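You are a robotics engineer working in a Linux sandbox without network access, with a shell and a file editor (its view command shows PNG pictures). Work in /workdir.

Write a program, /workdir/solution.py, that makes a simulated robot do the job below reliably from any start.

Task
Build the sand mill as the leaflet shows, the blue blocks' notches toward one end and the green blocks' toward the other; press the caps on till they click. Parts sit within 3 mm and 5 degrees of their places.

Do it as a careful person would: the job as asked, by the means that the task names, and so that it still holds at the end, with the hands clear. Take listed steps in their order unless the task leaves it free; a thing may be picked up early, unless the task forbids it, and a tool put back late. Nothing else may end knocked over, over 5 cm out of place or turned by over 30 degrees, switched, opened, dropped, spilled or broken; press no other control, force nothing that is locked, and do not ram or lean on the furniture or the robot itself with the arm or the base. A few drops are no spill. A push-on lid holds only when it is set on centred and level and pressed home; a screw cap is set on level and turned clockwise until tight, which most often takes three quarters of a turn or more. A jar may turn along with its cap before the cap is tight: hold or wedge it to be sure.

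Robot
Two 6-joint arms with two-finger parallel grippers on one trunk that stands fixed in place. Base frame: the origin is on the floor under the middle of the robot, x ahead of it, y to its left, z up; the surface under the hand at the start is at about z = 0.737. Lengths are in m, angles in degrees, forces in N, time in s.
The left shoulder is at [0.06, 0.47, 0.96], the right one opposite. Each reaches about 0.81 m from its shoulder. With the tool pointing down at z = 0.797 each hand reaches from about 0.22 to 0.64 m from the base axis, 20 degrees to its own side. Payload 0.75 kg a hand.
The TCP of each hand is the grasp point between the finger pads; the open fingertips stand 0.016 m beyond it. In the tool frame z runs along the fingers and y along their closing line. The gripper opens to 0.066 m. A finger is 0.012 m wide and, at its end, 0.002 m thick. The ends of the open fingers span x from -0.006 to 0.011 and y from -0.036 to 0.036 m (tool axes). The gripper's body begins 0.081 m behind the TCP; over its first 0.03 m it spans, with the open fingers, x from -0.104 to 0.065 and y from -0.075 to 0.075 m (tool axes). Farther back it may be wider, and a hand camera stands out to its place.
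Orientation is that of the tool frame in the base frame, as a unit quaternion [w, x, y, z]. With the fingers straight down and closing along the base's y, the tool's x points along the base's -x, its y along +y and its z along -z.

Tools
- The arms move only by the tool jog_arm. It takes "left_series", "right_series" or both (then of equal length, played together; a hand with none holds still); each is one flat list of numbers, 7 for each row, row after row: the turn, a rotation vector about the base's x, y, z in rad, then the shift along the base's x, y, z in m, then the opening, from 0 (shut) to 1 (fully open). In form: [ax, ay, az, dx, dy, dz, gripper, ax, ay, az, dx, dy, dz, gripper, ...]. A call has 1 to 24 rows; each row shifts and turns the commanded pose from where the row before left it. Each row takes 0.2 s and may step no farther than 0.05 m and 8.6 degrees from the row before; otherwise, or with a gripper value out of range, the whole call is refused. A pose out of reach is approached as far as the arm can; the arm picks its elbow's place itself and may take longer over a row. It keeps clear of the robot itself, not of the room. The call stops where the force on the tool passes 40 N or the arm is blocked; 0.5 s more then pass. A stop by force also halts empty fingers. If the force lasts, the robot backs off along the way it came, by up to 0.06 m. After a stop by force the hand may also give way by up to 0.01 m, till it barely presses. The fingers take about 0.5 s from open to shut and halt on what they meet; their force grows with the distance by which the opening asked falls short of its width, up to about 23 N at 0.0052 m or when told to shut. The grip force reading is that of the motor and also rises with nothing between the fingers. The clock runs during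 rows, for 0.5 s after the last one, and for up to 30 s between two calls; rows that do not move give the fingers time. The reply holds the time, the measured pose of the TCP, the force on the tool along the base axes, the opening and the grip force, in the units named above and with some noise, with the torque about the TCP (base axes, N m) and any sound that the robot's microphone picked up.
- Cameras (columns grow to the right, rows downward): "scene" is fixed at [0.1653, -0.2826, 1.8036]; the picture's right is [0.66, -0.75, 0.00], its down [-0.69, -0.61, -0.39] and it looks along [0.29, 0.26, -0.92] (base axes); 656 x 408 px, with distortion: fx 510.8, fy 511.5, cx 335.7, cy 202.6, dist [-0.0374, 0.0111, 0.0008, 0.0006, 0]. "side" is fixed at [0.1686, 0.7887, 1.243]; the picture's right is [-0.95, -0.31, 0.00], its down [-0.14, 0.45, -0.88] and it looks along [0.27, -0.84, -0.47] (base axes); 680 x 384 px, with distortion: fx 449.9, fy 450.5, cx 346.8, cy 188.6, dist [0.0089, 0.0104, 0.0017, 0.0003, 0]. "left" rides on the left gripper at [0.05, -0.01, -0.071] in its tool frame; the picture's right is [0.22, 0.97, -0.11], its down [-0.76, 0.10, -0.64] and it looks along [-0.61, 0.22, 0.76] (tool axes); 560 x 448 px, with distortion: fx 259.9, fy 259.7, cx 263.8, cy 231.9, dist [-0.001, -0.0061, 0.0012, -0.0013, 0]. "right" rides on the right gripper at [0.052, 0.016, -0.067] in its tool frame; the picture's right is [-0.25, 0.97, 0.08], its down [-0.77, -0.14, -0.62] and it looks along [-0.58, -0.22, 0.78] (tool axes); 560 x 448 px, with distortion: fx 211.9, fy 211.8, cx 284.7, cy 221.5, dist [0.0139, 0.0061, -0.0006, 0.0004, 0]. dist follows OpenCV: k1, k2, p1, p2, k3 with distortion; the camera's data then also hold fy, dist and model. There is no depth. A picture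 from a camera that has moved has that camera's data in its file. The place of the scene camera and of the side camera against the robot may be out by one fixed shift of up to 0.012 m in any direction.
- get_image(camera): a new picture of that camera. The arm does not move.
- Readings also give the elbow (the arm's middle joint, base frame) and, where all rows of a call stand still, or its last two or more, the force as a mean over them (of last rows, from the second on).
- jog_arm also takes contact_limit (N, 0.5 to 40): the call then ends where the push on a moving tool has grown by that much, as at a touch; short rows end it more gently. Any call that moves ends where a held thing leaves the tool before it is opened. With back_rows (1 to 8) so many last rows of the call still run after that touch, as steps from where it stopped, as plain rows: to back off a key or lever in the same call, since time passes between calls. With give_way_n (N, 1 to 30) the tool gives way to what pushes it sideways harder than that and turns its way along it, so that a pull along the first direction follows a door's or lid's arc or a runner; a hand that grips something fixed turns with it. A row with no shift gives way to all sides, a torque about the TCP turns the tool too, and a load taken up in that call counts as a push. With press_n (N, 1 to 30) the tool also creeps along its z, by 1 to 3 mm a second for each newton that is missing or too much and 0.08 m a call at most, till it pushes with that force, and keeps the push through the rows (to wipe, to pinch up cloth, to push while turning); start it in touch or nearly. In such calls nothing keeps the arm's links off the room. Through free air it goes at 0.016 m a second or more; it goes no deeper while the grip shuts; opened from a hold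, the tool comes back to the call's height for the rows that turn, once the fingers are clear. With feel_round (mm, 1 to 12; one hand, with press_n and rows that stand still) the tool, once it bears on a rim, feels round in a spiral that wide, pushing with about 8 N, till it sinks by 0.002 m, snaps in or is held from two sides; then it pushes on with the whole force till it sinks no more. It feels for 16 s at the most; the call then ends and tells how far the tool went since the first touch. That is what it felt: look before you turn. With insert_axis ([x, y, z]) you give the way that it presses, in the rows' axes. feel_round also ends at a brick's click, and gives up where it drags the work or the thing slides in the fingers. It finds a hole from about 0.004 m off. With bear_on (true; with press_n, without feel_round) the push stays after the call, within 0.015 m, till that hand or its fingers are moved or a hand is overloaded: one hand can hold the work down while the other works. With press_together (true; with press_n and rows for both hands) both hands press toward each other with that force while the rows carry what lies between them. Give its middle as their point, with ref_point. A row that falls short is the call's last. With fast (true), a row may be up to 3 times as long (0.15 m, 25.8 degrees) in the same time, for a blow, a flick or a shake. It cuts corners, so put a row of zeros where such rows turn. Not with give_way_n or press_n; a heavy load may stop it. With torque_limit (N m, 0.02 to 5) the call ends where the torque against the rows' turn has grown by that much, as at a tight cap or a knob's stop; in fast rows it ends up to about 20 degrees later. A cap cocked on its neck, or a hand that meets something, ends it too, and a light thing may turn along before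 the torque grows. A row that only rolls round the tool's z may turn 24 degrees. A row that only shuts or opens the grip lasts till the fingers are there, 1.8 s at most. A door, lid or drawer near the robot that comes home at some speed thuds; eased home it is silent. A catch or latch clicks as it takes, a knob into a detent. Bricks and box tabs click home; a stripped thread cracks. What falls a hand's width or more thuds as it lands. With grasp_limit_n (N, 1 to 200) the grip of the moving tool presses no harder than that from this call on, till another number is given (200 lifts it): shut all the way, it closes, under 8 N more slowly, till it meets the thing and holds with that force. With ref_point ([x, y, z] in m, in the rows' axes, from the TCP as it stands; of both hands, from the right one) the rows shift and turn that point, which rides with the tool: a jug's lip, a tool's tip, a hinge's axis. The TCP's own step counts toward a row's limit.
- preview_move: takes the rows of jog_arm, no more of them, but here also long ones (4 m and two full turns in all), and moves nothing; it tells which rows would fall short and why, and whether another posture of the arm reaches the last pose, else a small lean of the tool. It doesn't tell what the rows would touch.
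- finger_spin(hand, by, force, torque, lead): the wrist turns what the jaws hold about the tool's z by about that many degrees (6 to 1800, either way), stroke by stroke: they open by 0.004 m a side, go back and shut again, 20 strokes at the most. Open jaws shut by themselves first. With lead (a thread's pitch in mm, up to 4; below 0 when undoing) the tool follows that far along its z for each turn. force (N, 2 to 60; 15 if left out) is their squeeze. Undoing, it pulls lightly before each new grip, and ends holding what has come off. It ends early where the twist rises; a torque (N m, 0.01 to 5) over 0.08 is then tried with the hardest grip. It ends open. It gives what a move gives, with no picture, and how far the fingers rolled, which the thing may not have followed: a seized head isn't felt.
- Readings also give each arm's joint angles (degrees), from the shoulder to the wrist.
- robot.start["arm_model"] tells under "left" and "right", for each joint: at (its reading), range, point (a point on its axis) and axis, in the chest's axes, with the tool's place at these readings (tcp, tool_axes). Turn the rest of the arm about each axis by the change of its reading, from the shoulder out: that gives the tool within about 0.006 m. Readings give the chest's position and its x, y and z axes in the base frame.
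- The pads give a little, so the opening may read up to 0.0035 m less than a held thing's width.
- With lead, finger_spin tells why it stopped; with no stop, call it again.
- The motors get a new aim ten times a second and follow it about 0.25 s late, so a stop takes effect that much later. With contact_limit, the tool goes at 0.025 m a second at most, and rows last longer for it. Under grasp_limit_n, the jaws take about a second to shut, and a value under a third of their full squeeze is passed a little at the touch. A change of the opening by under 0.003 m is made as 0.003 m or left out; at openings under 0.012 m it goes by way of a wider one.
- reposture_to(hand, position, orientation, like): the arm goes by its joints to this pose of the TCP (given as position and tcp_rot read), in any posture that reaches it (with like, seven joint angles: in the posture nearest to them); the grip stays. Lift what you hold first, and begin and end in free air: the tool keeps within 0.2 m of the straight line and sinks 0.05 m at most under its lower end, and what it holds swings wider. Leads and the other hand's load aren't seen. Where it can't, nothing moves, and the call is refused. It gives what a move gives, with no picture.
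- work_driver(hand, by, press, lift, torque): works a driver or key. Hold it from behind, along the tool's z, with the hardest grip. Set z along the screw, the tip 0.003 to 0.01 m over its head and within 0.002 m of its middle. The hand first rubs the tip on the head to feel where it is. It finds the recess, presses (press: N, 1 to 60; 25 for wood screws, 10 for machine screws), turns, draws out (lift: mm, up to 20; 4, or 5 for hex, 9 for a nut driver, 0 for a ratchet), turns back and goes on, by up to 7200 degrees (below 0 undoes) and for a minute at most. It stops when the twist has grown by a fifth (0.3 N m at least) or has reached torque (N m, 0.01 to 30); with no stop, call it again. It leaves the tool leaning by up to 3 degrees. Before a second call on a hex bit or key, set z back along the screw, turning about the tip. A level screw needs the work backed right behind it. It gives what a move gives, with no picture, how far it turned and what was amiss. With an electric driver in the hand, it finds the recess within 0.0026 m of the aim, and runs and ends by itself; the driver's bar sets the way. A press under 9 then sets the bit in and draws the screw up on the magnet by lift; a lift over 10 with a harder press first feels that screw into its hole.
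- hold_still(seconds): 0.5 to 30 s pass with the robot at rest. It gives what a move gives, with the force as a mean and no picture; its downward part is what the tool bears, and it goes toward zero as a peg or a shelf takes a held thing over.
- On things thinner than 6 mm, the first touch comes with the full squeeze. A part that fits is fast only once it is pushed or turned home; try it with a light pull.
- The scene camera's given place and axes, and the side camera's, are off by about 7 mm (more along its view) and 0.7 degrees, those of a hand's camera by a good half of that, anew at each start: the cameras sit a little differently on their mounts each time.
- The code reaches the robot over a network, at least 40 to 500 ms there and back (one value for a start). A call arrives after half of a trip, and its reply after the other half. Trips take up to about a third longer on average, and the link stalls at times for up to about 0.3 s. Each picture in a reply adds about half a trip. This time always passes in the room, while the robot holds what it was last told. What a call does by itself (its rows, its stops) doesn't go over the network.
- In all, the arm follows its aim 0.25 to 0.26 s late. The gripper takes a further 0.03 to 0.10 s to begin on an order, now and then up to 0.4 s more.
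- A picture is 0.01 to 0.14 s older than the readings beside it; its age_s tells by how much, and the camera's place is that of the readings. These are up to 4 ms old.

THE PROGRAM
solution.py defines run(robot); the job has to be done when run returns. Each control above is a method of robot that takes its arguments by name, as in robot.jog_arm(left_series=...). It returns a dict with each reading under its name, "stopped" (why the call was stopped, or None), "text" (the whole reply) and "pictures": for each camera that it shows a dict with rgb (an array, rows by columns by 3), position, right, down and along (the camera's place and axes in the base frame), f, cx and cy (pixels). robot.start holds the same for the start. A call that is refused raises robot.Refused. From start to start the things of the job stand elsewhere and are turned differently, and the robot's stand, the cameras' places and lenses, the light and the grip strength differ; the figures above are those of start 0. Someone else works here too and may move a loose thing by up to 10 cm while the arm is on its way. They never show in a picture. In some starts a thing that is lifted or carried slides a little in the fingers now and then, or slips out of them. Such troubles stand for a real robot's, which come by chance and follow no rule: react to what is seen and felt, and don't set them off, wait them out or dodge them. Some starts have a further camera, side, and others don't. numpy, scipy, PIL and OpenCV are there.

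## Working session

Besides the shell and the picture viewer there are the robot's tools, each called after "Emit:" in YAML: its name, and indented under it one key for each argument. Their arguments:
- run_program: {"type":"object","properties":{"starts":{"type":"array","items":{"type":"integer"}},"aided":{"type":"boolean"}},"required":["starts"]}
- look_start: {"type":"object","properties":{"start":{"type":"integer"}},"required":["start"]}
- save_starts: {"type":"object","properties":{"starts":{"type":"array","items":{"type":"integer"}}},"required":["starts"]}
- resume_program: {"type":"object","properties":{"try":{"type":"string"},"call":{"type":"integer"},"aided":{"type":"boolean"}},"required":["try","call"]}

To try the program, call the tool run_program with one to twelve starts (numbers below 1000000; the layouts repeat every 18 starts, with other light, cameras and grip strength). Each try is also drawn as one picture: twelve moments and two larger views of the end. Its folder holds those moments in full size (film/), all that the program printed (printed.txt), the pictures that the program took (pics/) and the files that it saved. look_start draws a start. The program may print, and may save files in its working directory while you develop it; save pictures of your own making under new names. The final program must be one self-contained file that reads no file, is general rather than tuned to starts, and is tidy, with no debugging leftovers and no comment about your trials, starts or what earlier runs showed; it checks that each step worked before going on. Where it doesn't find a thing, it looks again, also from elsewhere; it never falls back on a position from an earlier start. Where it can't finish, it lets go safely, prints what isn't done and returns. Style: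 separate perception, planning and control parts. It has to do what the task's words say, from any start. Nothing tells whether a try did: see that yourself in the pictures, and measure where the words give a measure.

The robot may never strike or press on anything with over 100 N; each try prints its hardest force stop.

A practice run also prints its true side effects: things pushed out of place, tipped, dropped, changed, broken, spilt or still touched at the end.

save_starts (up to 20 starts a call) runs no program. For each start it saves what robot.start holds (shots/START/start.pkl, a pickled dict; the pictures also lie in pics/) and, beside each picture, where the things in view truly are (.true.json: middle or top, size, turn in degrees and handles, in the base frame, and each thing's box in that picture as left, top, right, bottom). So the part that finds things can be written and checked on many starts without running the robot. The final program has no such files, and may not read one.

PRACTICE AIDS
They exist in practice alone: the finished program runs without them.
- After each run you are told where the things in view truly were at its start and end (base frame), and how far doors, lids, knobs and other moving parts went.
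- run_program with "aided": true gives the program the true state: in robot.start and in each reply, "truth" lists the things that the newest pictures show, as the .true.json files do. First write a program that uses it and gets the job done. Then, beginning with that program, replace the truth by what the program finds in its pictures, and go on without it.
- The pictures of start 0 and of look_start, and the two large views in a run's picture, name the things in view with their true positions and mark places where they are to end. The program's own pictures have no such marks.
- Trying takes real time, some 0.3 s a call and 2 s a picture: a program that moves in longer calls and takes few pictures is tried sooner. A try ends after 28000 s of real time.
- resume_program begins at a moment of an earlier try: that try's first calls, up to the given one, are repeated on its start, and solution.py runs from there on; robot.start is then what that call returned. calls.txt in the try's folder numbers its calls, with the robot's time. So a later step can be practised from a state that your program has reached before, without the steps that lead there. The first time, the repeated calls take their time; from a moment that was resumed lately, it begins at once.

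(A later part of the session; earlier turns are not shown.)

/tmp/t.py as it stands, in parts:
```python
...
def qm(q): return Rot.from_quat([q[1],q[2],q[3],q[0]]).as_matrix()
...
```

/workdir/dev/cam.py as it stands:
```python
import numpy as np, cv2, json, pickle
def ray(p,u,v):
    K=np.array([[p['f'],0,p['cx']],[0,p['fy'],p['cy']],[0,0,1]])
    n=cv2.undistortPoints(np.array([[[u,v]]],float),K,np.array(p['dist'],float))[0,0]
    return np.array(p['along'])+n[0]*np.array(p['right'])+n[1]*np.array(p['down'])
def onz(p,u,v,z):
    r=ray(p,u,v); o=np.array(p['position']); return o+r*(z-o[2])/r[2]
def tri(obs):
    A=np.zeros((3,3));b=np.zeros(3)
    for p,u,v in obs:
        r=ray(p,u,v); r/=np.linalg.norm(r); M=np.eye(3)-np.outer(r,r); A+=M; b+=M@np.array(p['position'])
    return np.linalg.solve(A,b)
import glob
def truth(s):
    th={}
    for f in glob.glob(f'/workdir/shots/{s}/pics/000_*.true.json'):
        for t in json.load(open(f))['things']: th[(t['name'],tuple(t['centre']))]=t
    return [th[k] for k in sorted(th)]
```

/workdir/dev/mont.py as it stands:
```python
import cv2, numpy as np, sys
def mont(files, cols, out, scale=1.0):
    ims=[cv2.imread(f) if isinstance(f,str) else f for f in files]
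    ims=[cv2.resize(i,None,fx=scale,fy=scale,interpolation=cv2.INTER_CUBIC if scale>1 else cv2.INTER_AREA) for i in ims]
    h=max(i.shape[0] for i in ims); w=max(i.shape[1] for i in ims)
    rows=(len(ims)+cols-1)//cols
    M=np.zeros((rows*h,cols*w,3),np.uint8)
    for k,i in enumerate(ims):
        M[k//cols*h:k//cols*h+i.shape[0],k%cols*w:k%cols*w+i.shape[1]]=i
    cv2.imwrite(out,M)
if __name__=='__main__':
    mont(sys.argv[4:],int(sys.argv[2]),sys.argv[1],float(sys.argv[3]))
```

```bash
cd /workdir; python3 - <<'E'
import sys; sys.path.insert(0,'dev')
from cam import *; from mont import mont
L=pickle.load(open('runs/006_start16/log.pkl','rb'))
print([(i,l[3]) for i,l in enumerate(L)])
im=lambda i:L[i][2]['rgb'][:,:,::-1].copy()
mont([im(i) for i in range(len(L)) if L[i][3] in('fingers','hand')],4,'out/a.png',0.85)
mont([im(i)[:280,110:450].copy() for i in range(len(L)) if L[i][3] not in('fingers','hand')],4,'out/b.png',1.4)
E
```

```text
[(0, 'fingers'), (1, 'fingers'), (2, 'fingers'), (3, 'fingers'), (4, 'cap'), (5, 'cap'), (6, 'cap'), (7, 'green side block'), (8, 'green side block'), (9, 'green side block'), (10, 'green side block'), (11, 'green side block'), (12, 'green side block'), (13, 'base'), (14, 'base'), (15, 'base'), (16, 'base'), (17, 'base'), (18, 'fingers'), (19, 'fingers'), (20, 'fingers'), (21, 'fingers'), (22, 'hand'), (23, 'hand'), (24, 'hand'), (25, 'hand'), (26, 'hand'), (27, 'hand'), (28, 'hand'), (29, 'hand')]
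```

View /workdir/out/a.png

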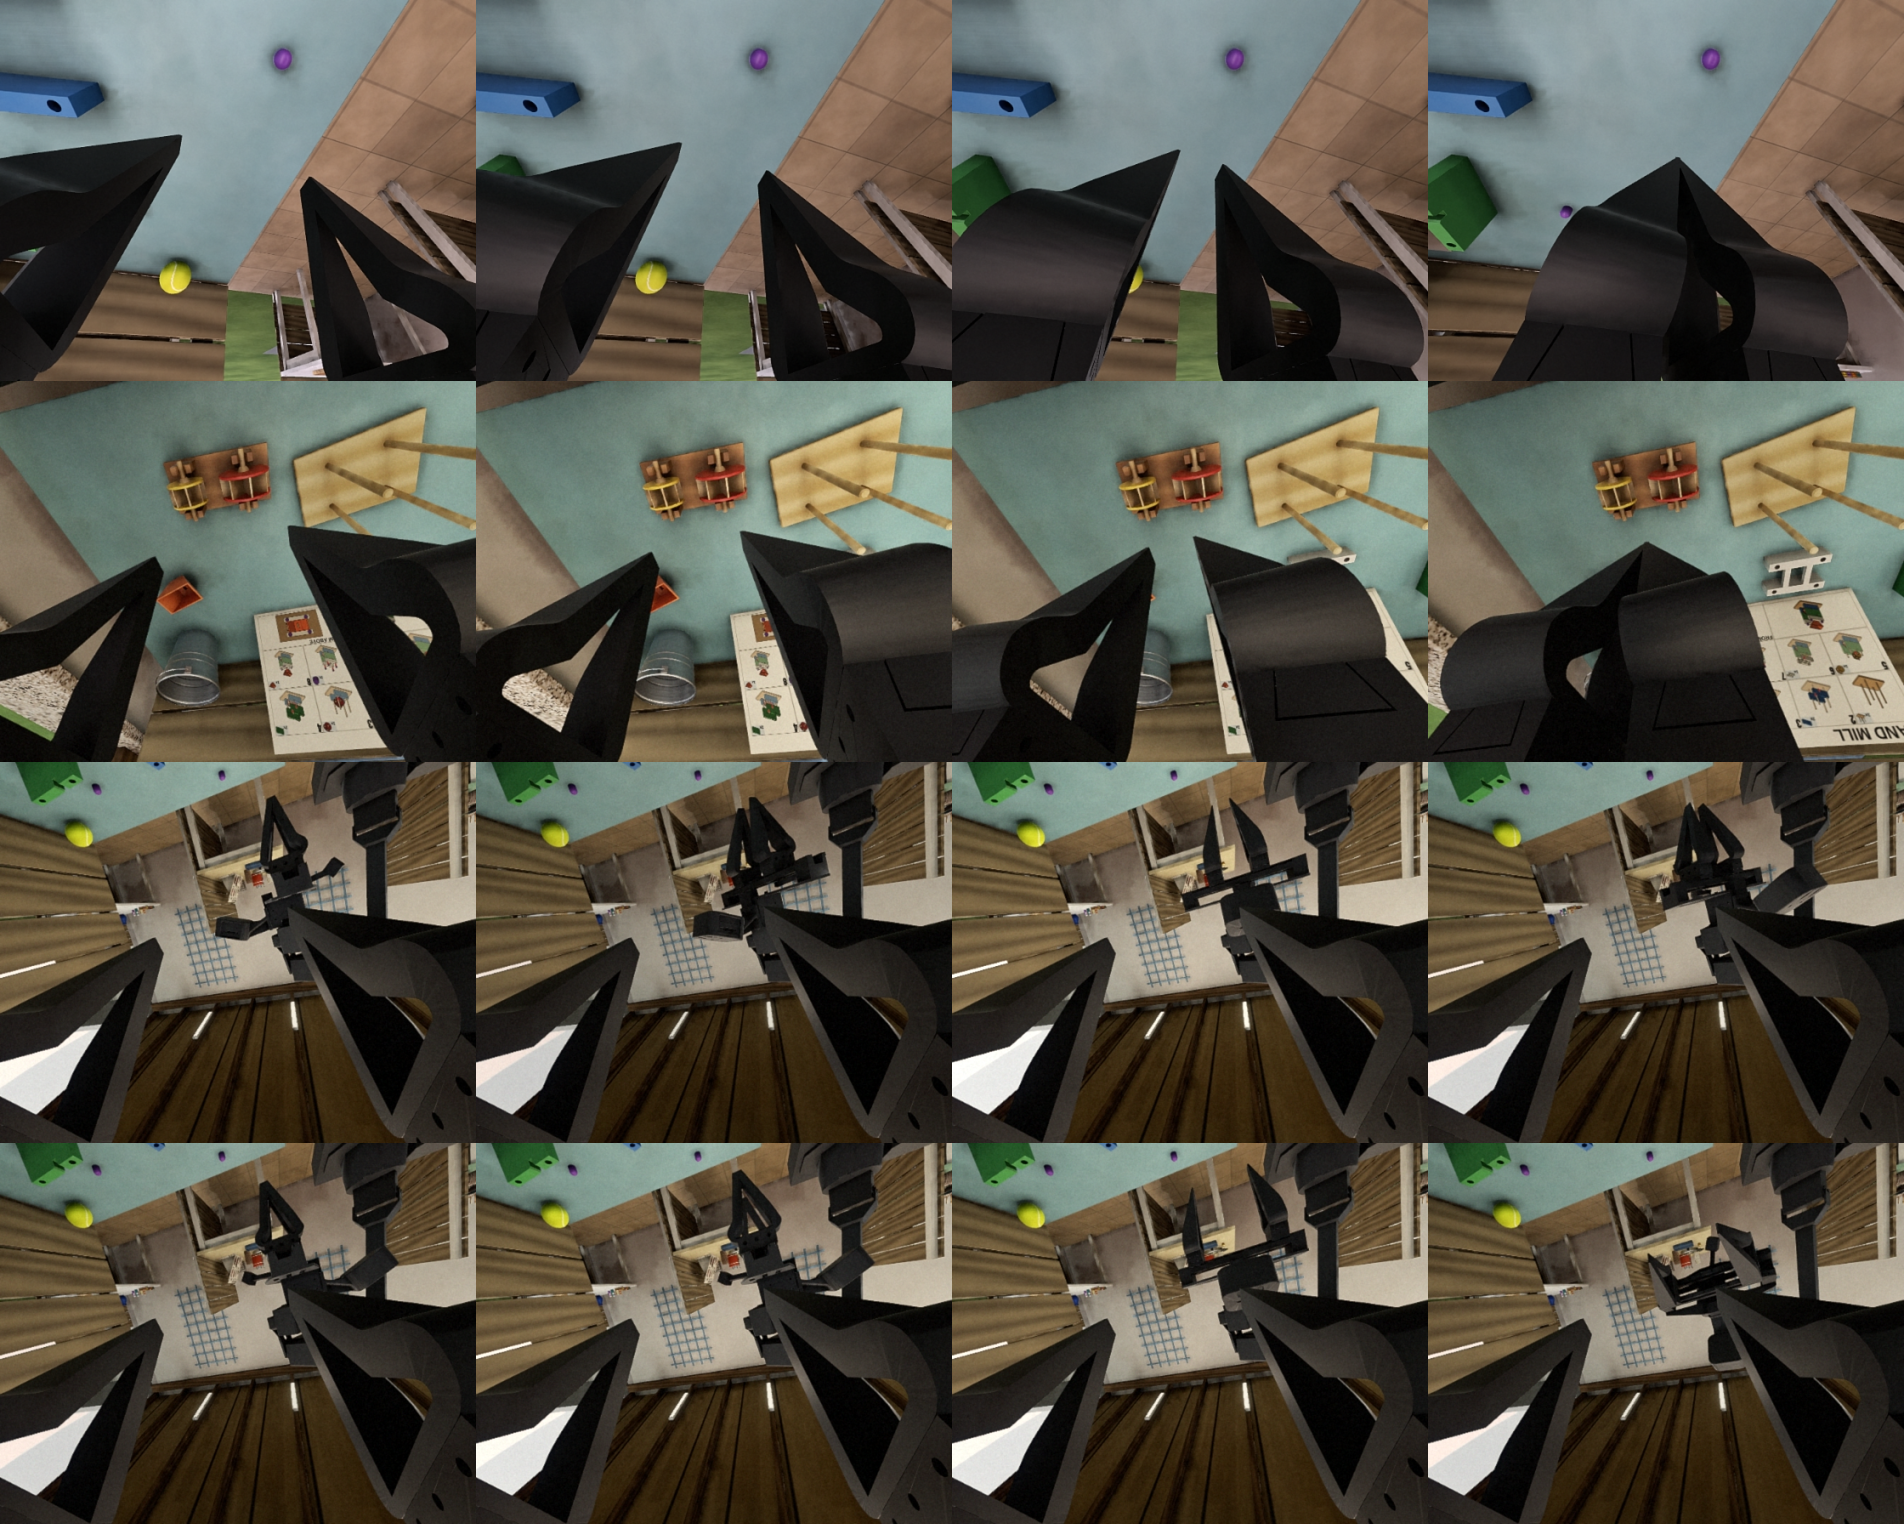

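View /workdir/out/b.png

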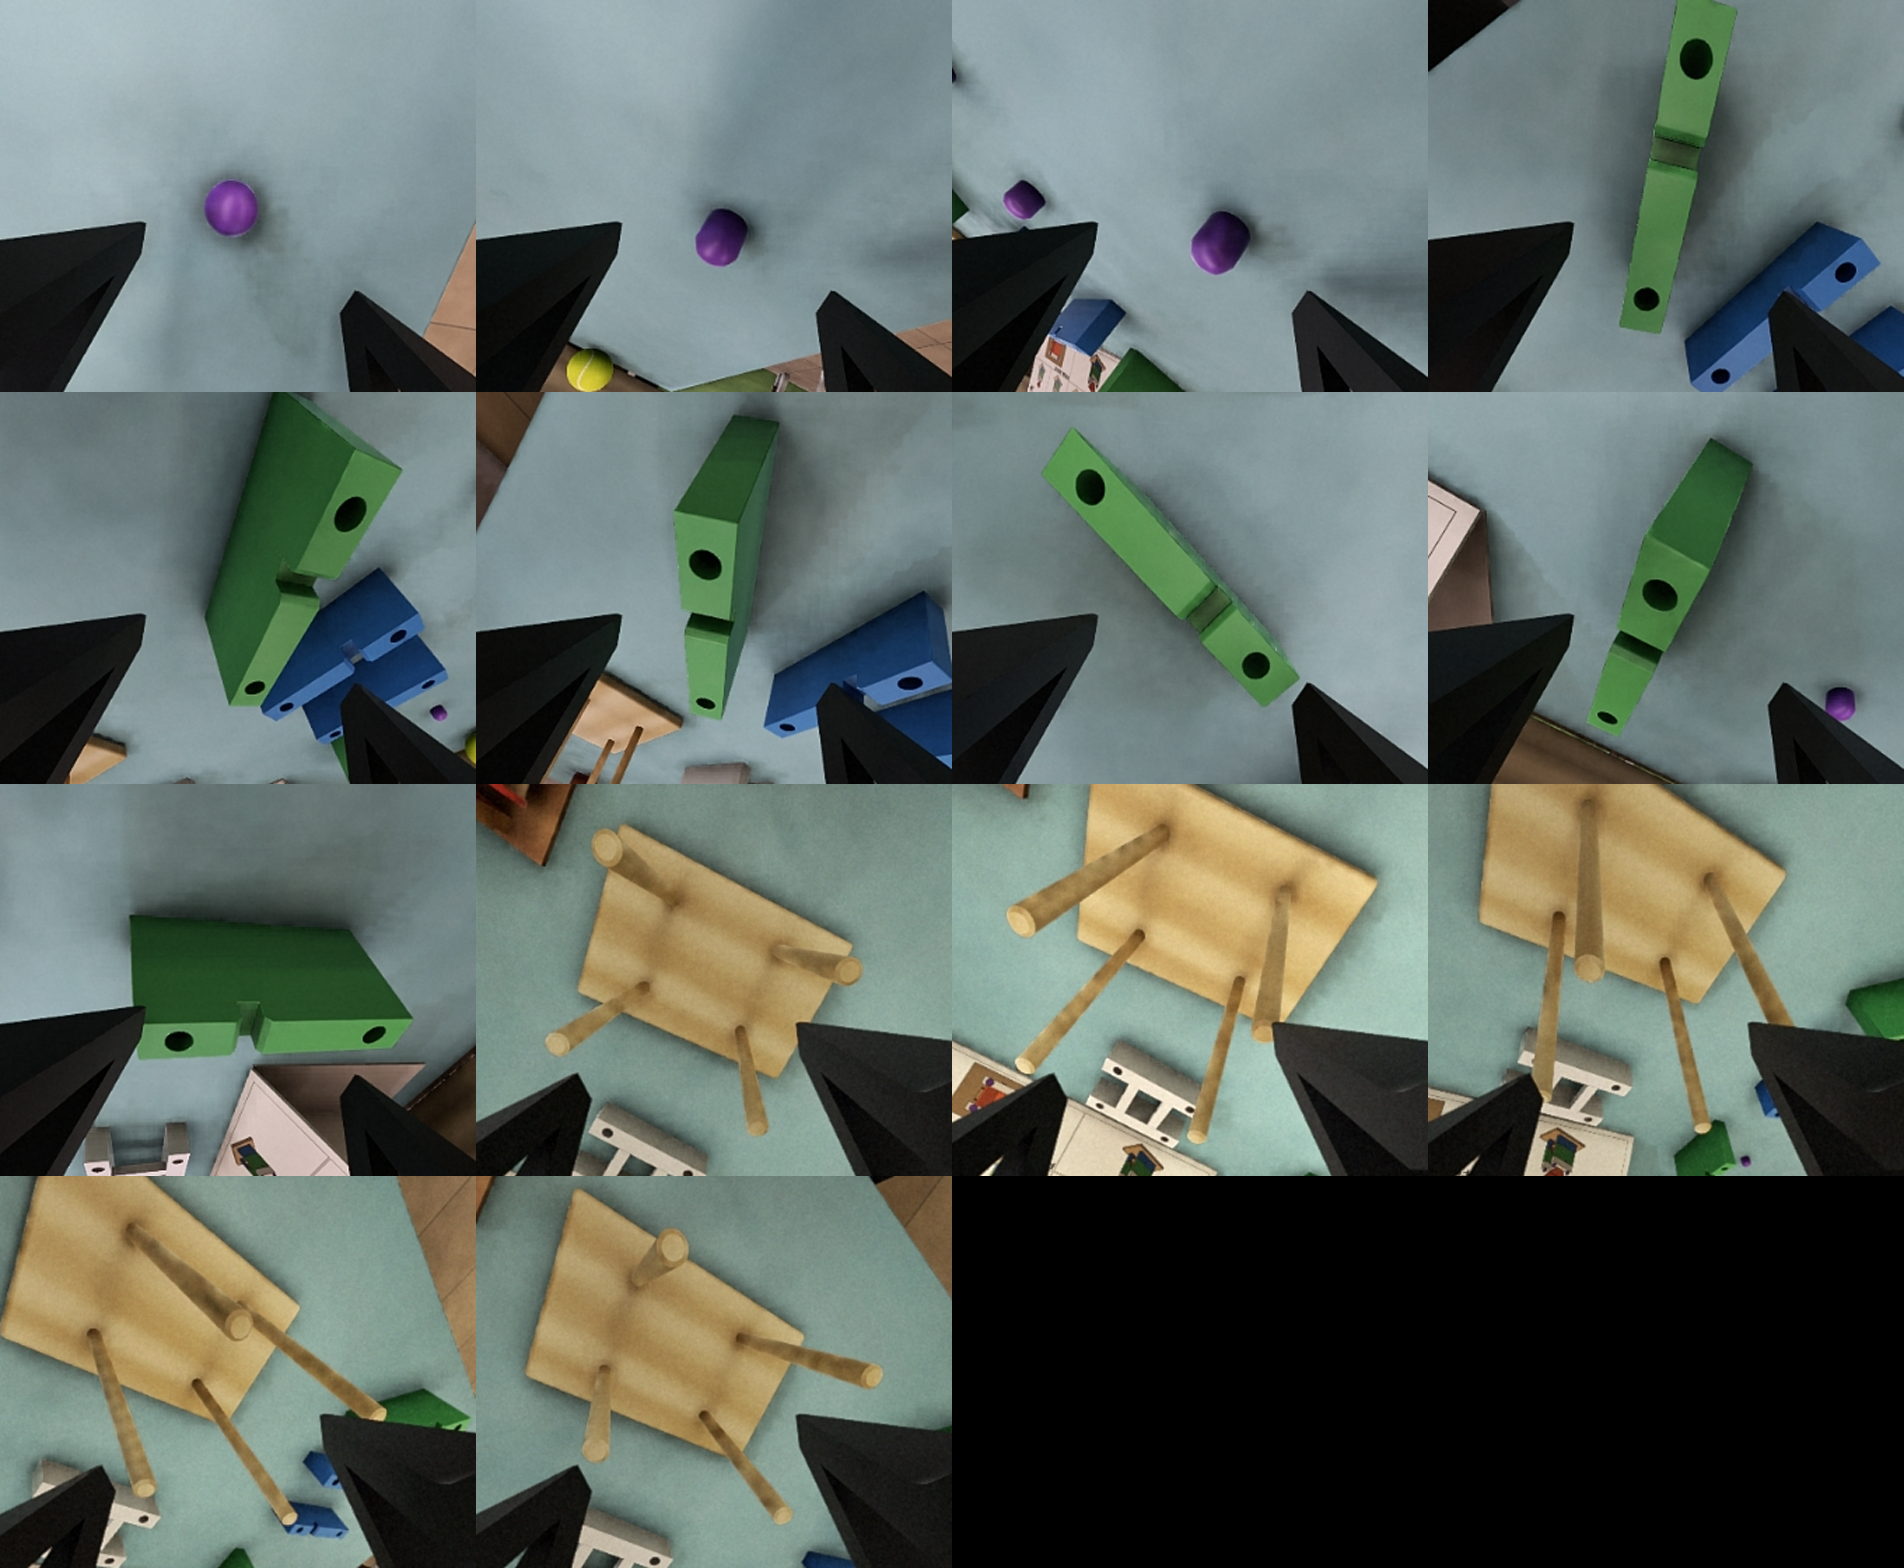

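```bash
cd /workdir; mkdir -p src; cat > src/10_geometry.py <<'E'
import itertools

import cv2
import numpy as np
from scipy.optimize import least_squares
from scipy.spatial import ConvexHull
from scipy.spatial.transform import Rotation

MM = 0.001
DEG = np.pi / 180
UP = np.array([0.0, 0.0, 1.0])
HANDS = ("left", "right")


# =====================================================================================
# Geometry: poses are 4 x 4 matrices; a twist is a turn and a shift in the base's axes
# =====================================================================================

def pose(rotation=None, position=(0.0, 0.0, 0.0)):
    rotation = np.eye(3) if rotation is None else np.asarray(rotation)
    position = np.asarray(position, float)
    result = np.zeros(np.broadcast_shapes(rotation.shape[:-2], position.shape[:-1]) + (4, 4))
    result[..., :3, :3], result[..., :3, 3], result[..., 3, 3] = rotation, position, 1.0
    return result


def turn(axis, angle):
    """Rotation matrices about the x (0), y (1) or z (2) axis."""
    angle = np.asarray(angle, float)
    i, j = (axis + 1) % 3, (axis + 2) % 3
    result = np.zeros(angle.shape + (3, 3))
    result[..., axis, axis] = 1.0
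    result[..., i, i] = result[..., j, j] = np.cos(angle)
    result[..., j, i] = np.sin(angle)
    result[..., i, j] = -np.sin(angle)
    return result


def inverse(frame):
    back = np.swapaxes(frame[..., :3, :3], -1, -2)
    return pose(back, -np.einsum("...ij,...j->...i", back, frame[..., :3, 3]))


def carry(frame, points):
    """Points given in a frame (or a stack of frames), in the frame's parent."""
    return points @ np.swapaxes(frame[..., :3, :3], -1, -2) + frame[..., None, :3, 3]


def shifted(frame, offset):
    return pose(frame[..., :3, :3], frame[..., :3, 3] + offset)


def twisted(frame, twist):
    return pose(Rotation.from_rotvec(twist[..., :3]).as_matrix() @ frame[..., :3, :3],
                frame[..., :3, 3] + twist[..., 3:])


def twist_between(start, end):
    relative = end[..., :3, :3] @ np.swapaxes(start[..., :3, :3], -1, -2)
    return np.concatenate([Rotation.from_matrix(relative).as_rotvec(),
                           end[..., :3, 3] - start[..., :3, 3]], axis=-1)


def norm(vectors):
    return np.linalg.norm(vectors, axis=-1)


def unit(vectors):
    return vectors / np.maximum(norm(vectors)[..., None], 1e-12)


def heading(frame):
    return np.arctan2(frame[..., 1, 0], frame[..., 0, 0])


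def wrap(angle, period=2 * np.pi):
    return (angle + period / 2) % period - period / 2


class Solid:
    """A convex piece of one paint, given by its corners in mm."""

    def __init__(self, corners, paint):
        points = np.asarray(corners, float) * MM
        hull = ConvexHull(points)
        self.paint = paint
        self.corners = points[hull.vertices]
        self.planes = hull.equations[np.unique(hull.equations.round(6), axis=0, return_index=True)[1]]
        self.low, self.high = points.min(0), points.max(0)
        self.centre = (self.low + self.high) / 2
        self.radius = norm(points - self.centre).max()
        facet, side = np.nonzero(hull.neighbors > np.arange(len(hull.simplices))[:, None])
        normals = hull.equations[np.stack([facet, hull.neighbors[facet, side]], 1), :3]
        ends = np.stack([hull.simplices[facet, (side + k) % 3] for k in (1, 2)], 1)
        bent = np.sum(normals[:, 0] * normals[:, 1], 1) < 0.99999
        self.edges, self.edge_normals = points[ends[bent]], normals[bent]

    def hit(self, origin, rays):
        """Where unit rays enter the solid: their indices, distances and the faces' normals."""
        to_centre = self.centre - origin
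        near = np.nonzero(to_centre @ to_centre - (rays @ to_centre) ** 2 < self.radius ** 2)[0]
        slope = rays[near] @ self.planes[:, :3].T
        slope[slope == 0] = 1e-12
        crossing = -(self.planes[:, :3] @ origin + self.planes[:, 3]) / slope
        entries = np.where(slope < 0, crossing, -np.inf)
        entry = entries.max(1)
        met = (entry > 0) & (entry < np.where(slope > 0, crossing, np.inf).min(1))
        return near[met], entry[met], self.planes[entries[met].argmax(1), :3]


def box(xs, ys, zs, paint):
    return Solid(list(itertools.product(xs, ys, zs)), paint)


def prism(outline, ys, paint):
    return Solid([(x, y, z) for x, z in outline for y in ys], paint)


def lathe(profile, paint, at=(0, 0, 0), axis=2, sides=24):
    """A turned piece from (radius, height) pairs."""
    angles = np.arange(sides) * 2 * np.pi / sides
    points = np.array([(r * np.cos(a), r * np.sin(a), h) for r, h in profile for a in angles])
    return Solid(np.roll(points, axis - 2, axis=1) + at, paint)


class Body:
    """Solids that move as one."""

    def __init__(self, solids, frame=None, scale=1.0):
        self.solids = solids
        self.frame = frame
        self.scale = scale

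    def corners(self):
        return self.scale * np.vstack([solid.corners for solid in self.solids])
E
python3 - <<'E'
import sys; sys.path.insert(0,'dev')
from cam import *; from mont import mont
L=pickle.load(open('runs/006_start16/log.pkl','rb'))
def im(i,k=3):
    a=(255*(L[i][2]['rgb'][:,:,::-1]/255.)**0.5).astype(np.uint8)
    a=cv2.resize(a,None,fx=k,fy=k,interpolation=cv2.INTER_CUBIC)
    for x in range(0,560,50):
        for y in range(0,448,50):
            cv2.circle(a,(x*k+1,y*k+1),2,(0,0,255),-1); cv2.putText(a,f'{x},{y}',(x*k+3,y*k-3),0,0.35,(0,255,255),1)
    return a[140*k:]
mont([im(0),im(2)],1,'out/a.png')
E
```

```text
(no output)
```

View /workdir/out/a.png

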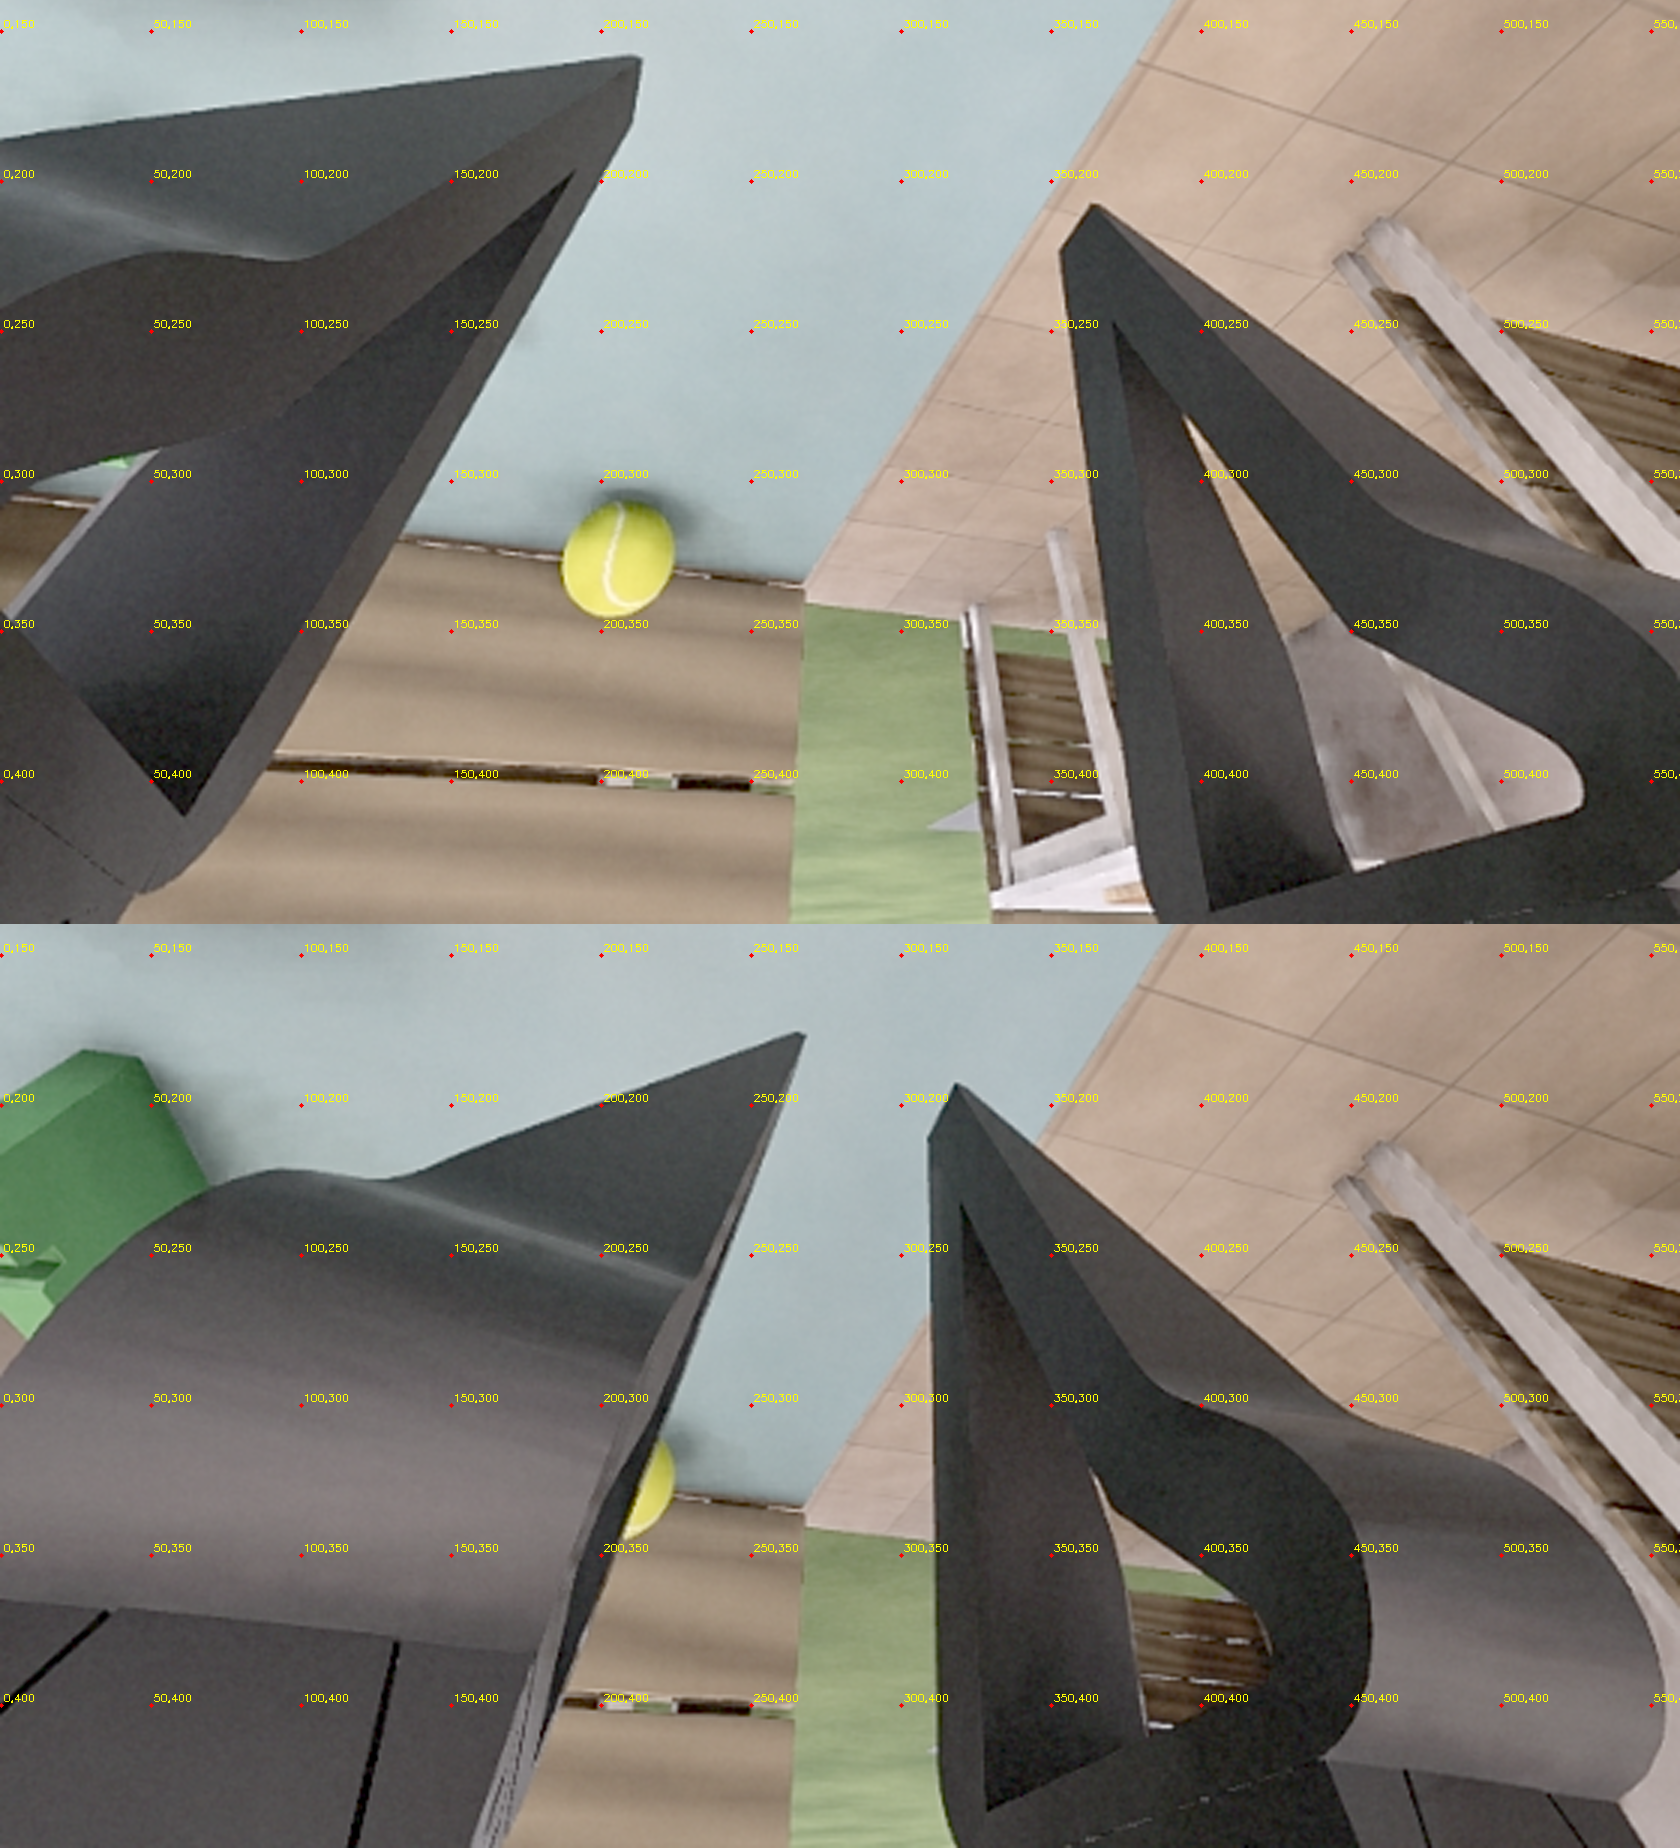

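```bash
cd /workdir; python3 - <<'E'
import sys; sys.path.insert(0,'dev')
from cam import *; from lib0 import *
L=pickle.load(open('runs/006_start16/log.pkl','rb'))
h,o,p,_,_=L[0]; R=qm(o['left_tcp_rot']); t=np.array(o['left_position'])
q=dict(p); q['position']=R.T@(p['position']-t)
for k in('right','down','along'): q[k]=R.T@p[k]
print(q['position'])
def ob(x,y,side):
    w=0.066
    if y>924: y-=924; w=0.022
    c=dict(q); M=np.diag([1,side,1.])
    for k in('right','down','along'): c[k]=M@q[k]
    c['position']=M@q['position']-[0,w/2,0]
    return c,(x-1)/3,(y-1)/3+140
P={'tiptop':[(641,59,-1),(1094,204,1),(805,1035,-1),(957,1083,1)],'tipbot':[(632,122,-1),(1059,251,1),(927,1138,1)],
'apex':[(575,170,-1),(1113,320,1),(961,1200,1)],'winbot':[(186,817,-1),(1210,911,1),(987,1811,1)],
'valin':[(305,260,-1),(1405,522,1),(692,1280,-1),(1160,1385,1)],'valout':[(395,1178,-1),(1360,1418,1)],'basein':[(533,1652,-1),(1326,1757,1)]}
for k,v in P.items(): print(k,np.round(tri([ob(*a) for a in v])*1000,1))
def ony(x,y,side,f):
    c,u,v=ob(x,y,side); r=ray(c,u,v); yy=0
    for i in range(9): X=c['position']+r*(yy-c['position'][1])/r[1]; yy=f(X)
    return np.round(X*1000,1)
a=tri([ob(*a) for a in P['tiptop']]); b=tri([ob(*a) for a in P['basein']])
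f=lambda X:a[1]+(X[2]-a[2])*(b[1]-a[1])/(b[2]-a[2])
for pt in [(143,893,-1),(220,835,-1),(1142,860,1),(1540,568,1),(1640,650,1),(1320,1470,1),(1370,1620,1),(1360,1720,1)]: print(pt,ony(*pt,f))
c,u,v=ob(1618,1800,1); r=ray(c,u,v); print(c['position']+r*(b[0]-c['position'][0])/r[0])
from mont import mont
def im(i): return (255*(L[i][2]['rgb'][20:250,220:440,::-1]/255.)**0.5).astype(np.uint8)
mont([im(i) for i in (22,24,26,28,25,29)],3,'out/a.png',3)
E
```

```text
[ 0.05100293 -0.01924474 -0.07007283]
tiptop [ 1.5  2.3 23.1]
tipbot [-11.2   3.2  25.9]
apex [-7.   5.3  5.6]
winbot [-28.1  10.8 -54.9]
valin [ 13.4   8.4 -37.2]
valout [ 13.   28.3 -34.7]
basein [ 12.2  10.2 -58.9]
(143, 893, -1) [-24.9  10.2 -59.6]
(220, 835, -1) [-31.6   9.8 -55.4]
(1142, 860, 1) [-34.2   9.3 -50.1]
(1540, 568, 1) [ 20.3   8.8 -44.1]
(1640, 650, 1) [ 21.8   9.3 -49.8]
(1320, 1470, 1) [ 21.4   9.1 -47.4]
(1370, 1620, 1) [ 19.2   9.8 -54.5]
(1360, 1720, 1) [ 15.5  10.1 -58. ]
[ 0.0121961   0.03136637 -0.05864316]
```

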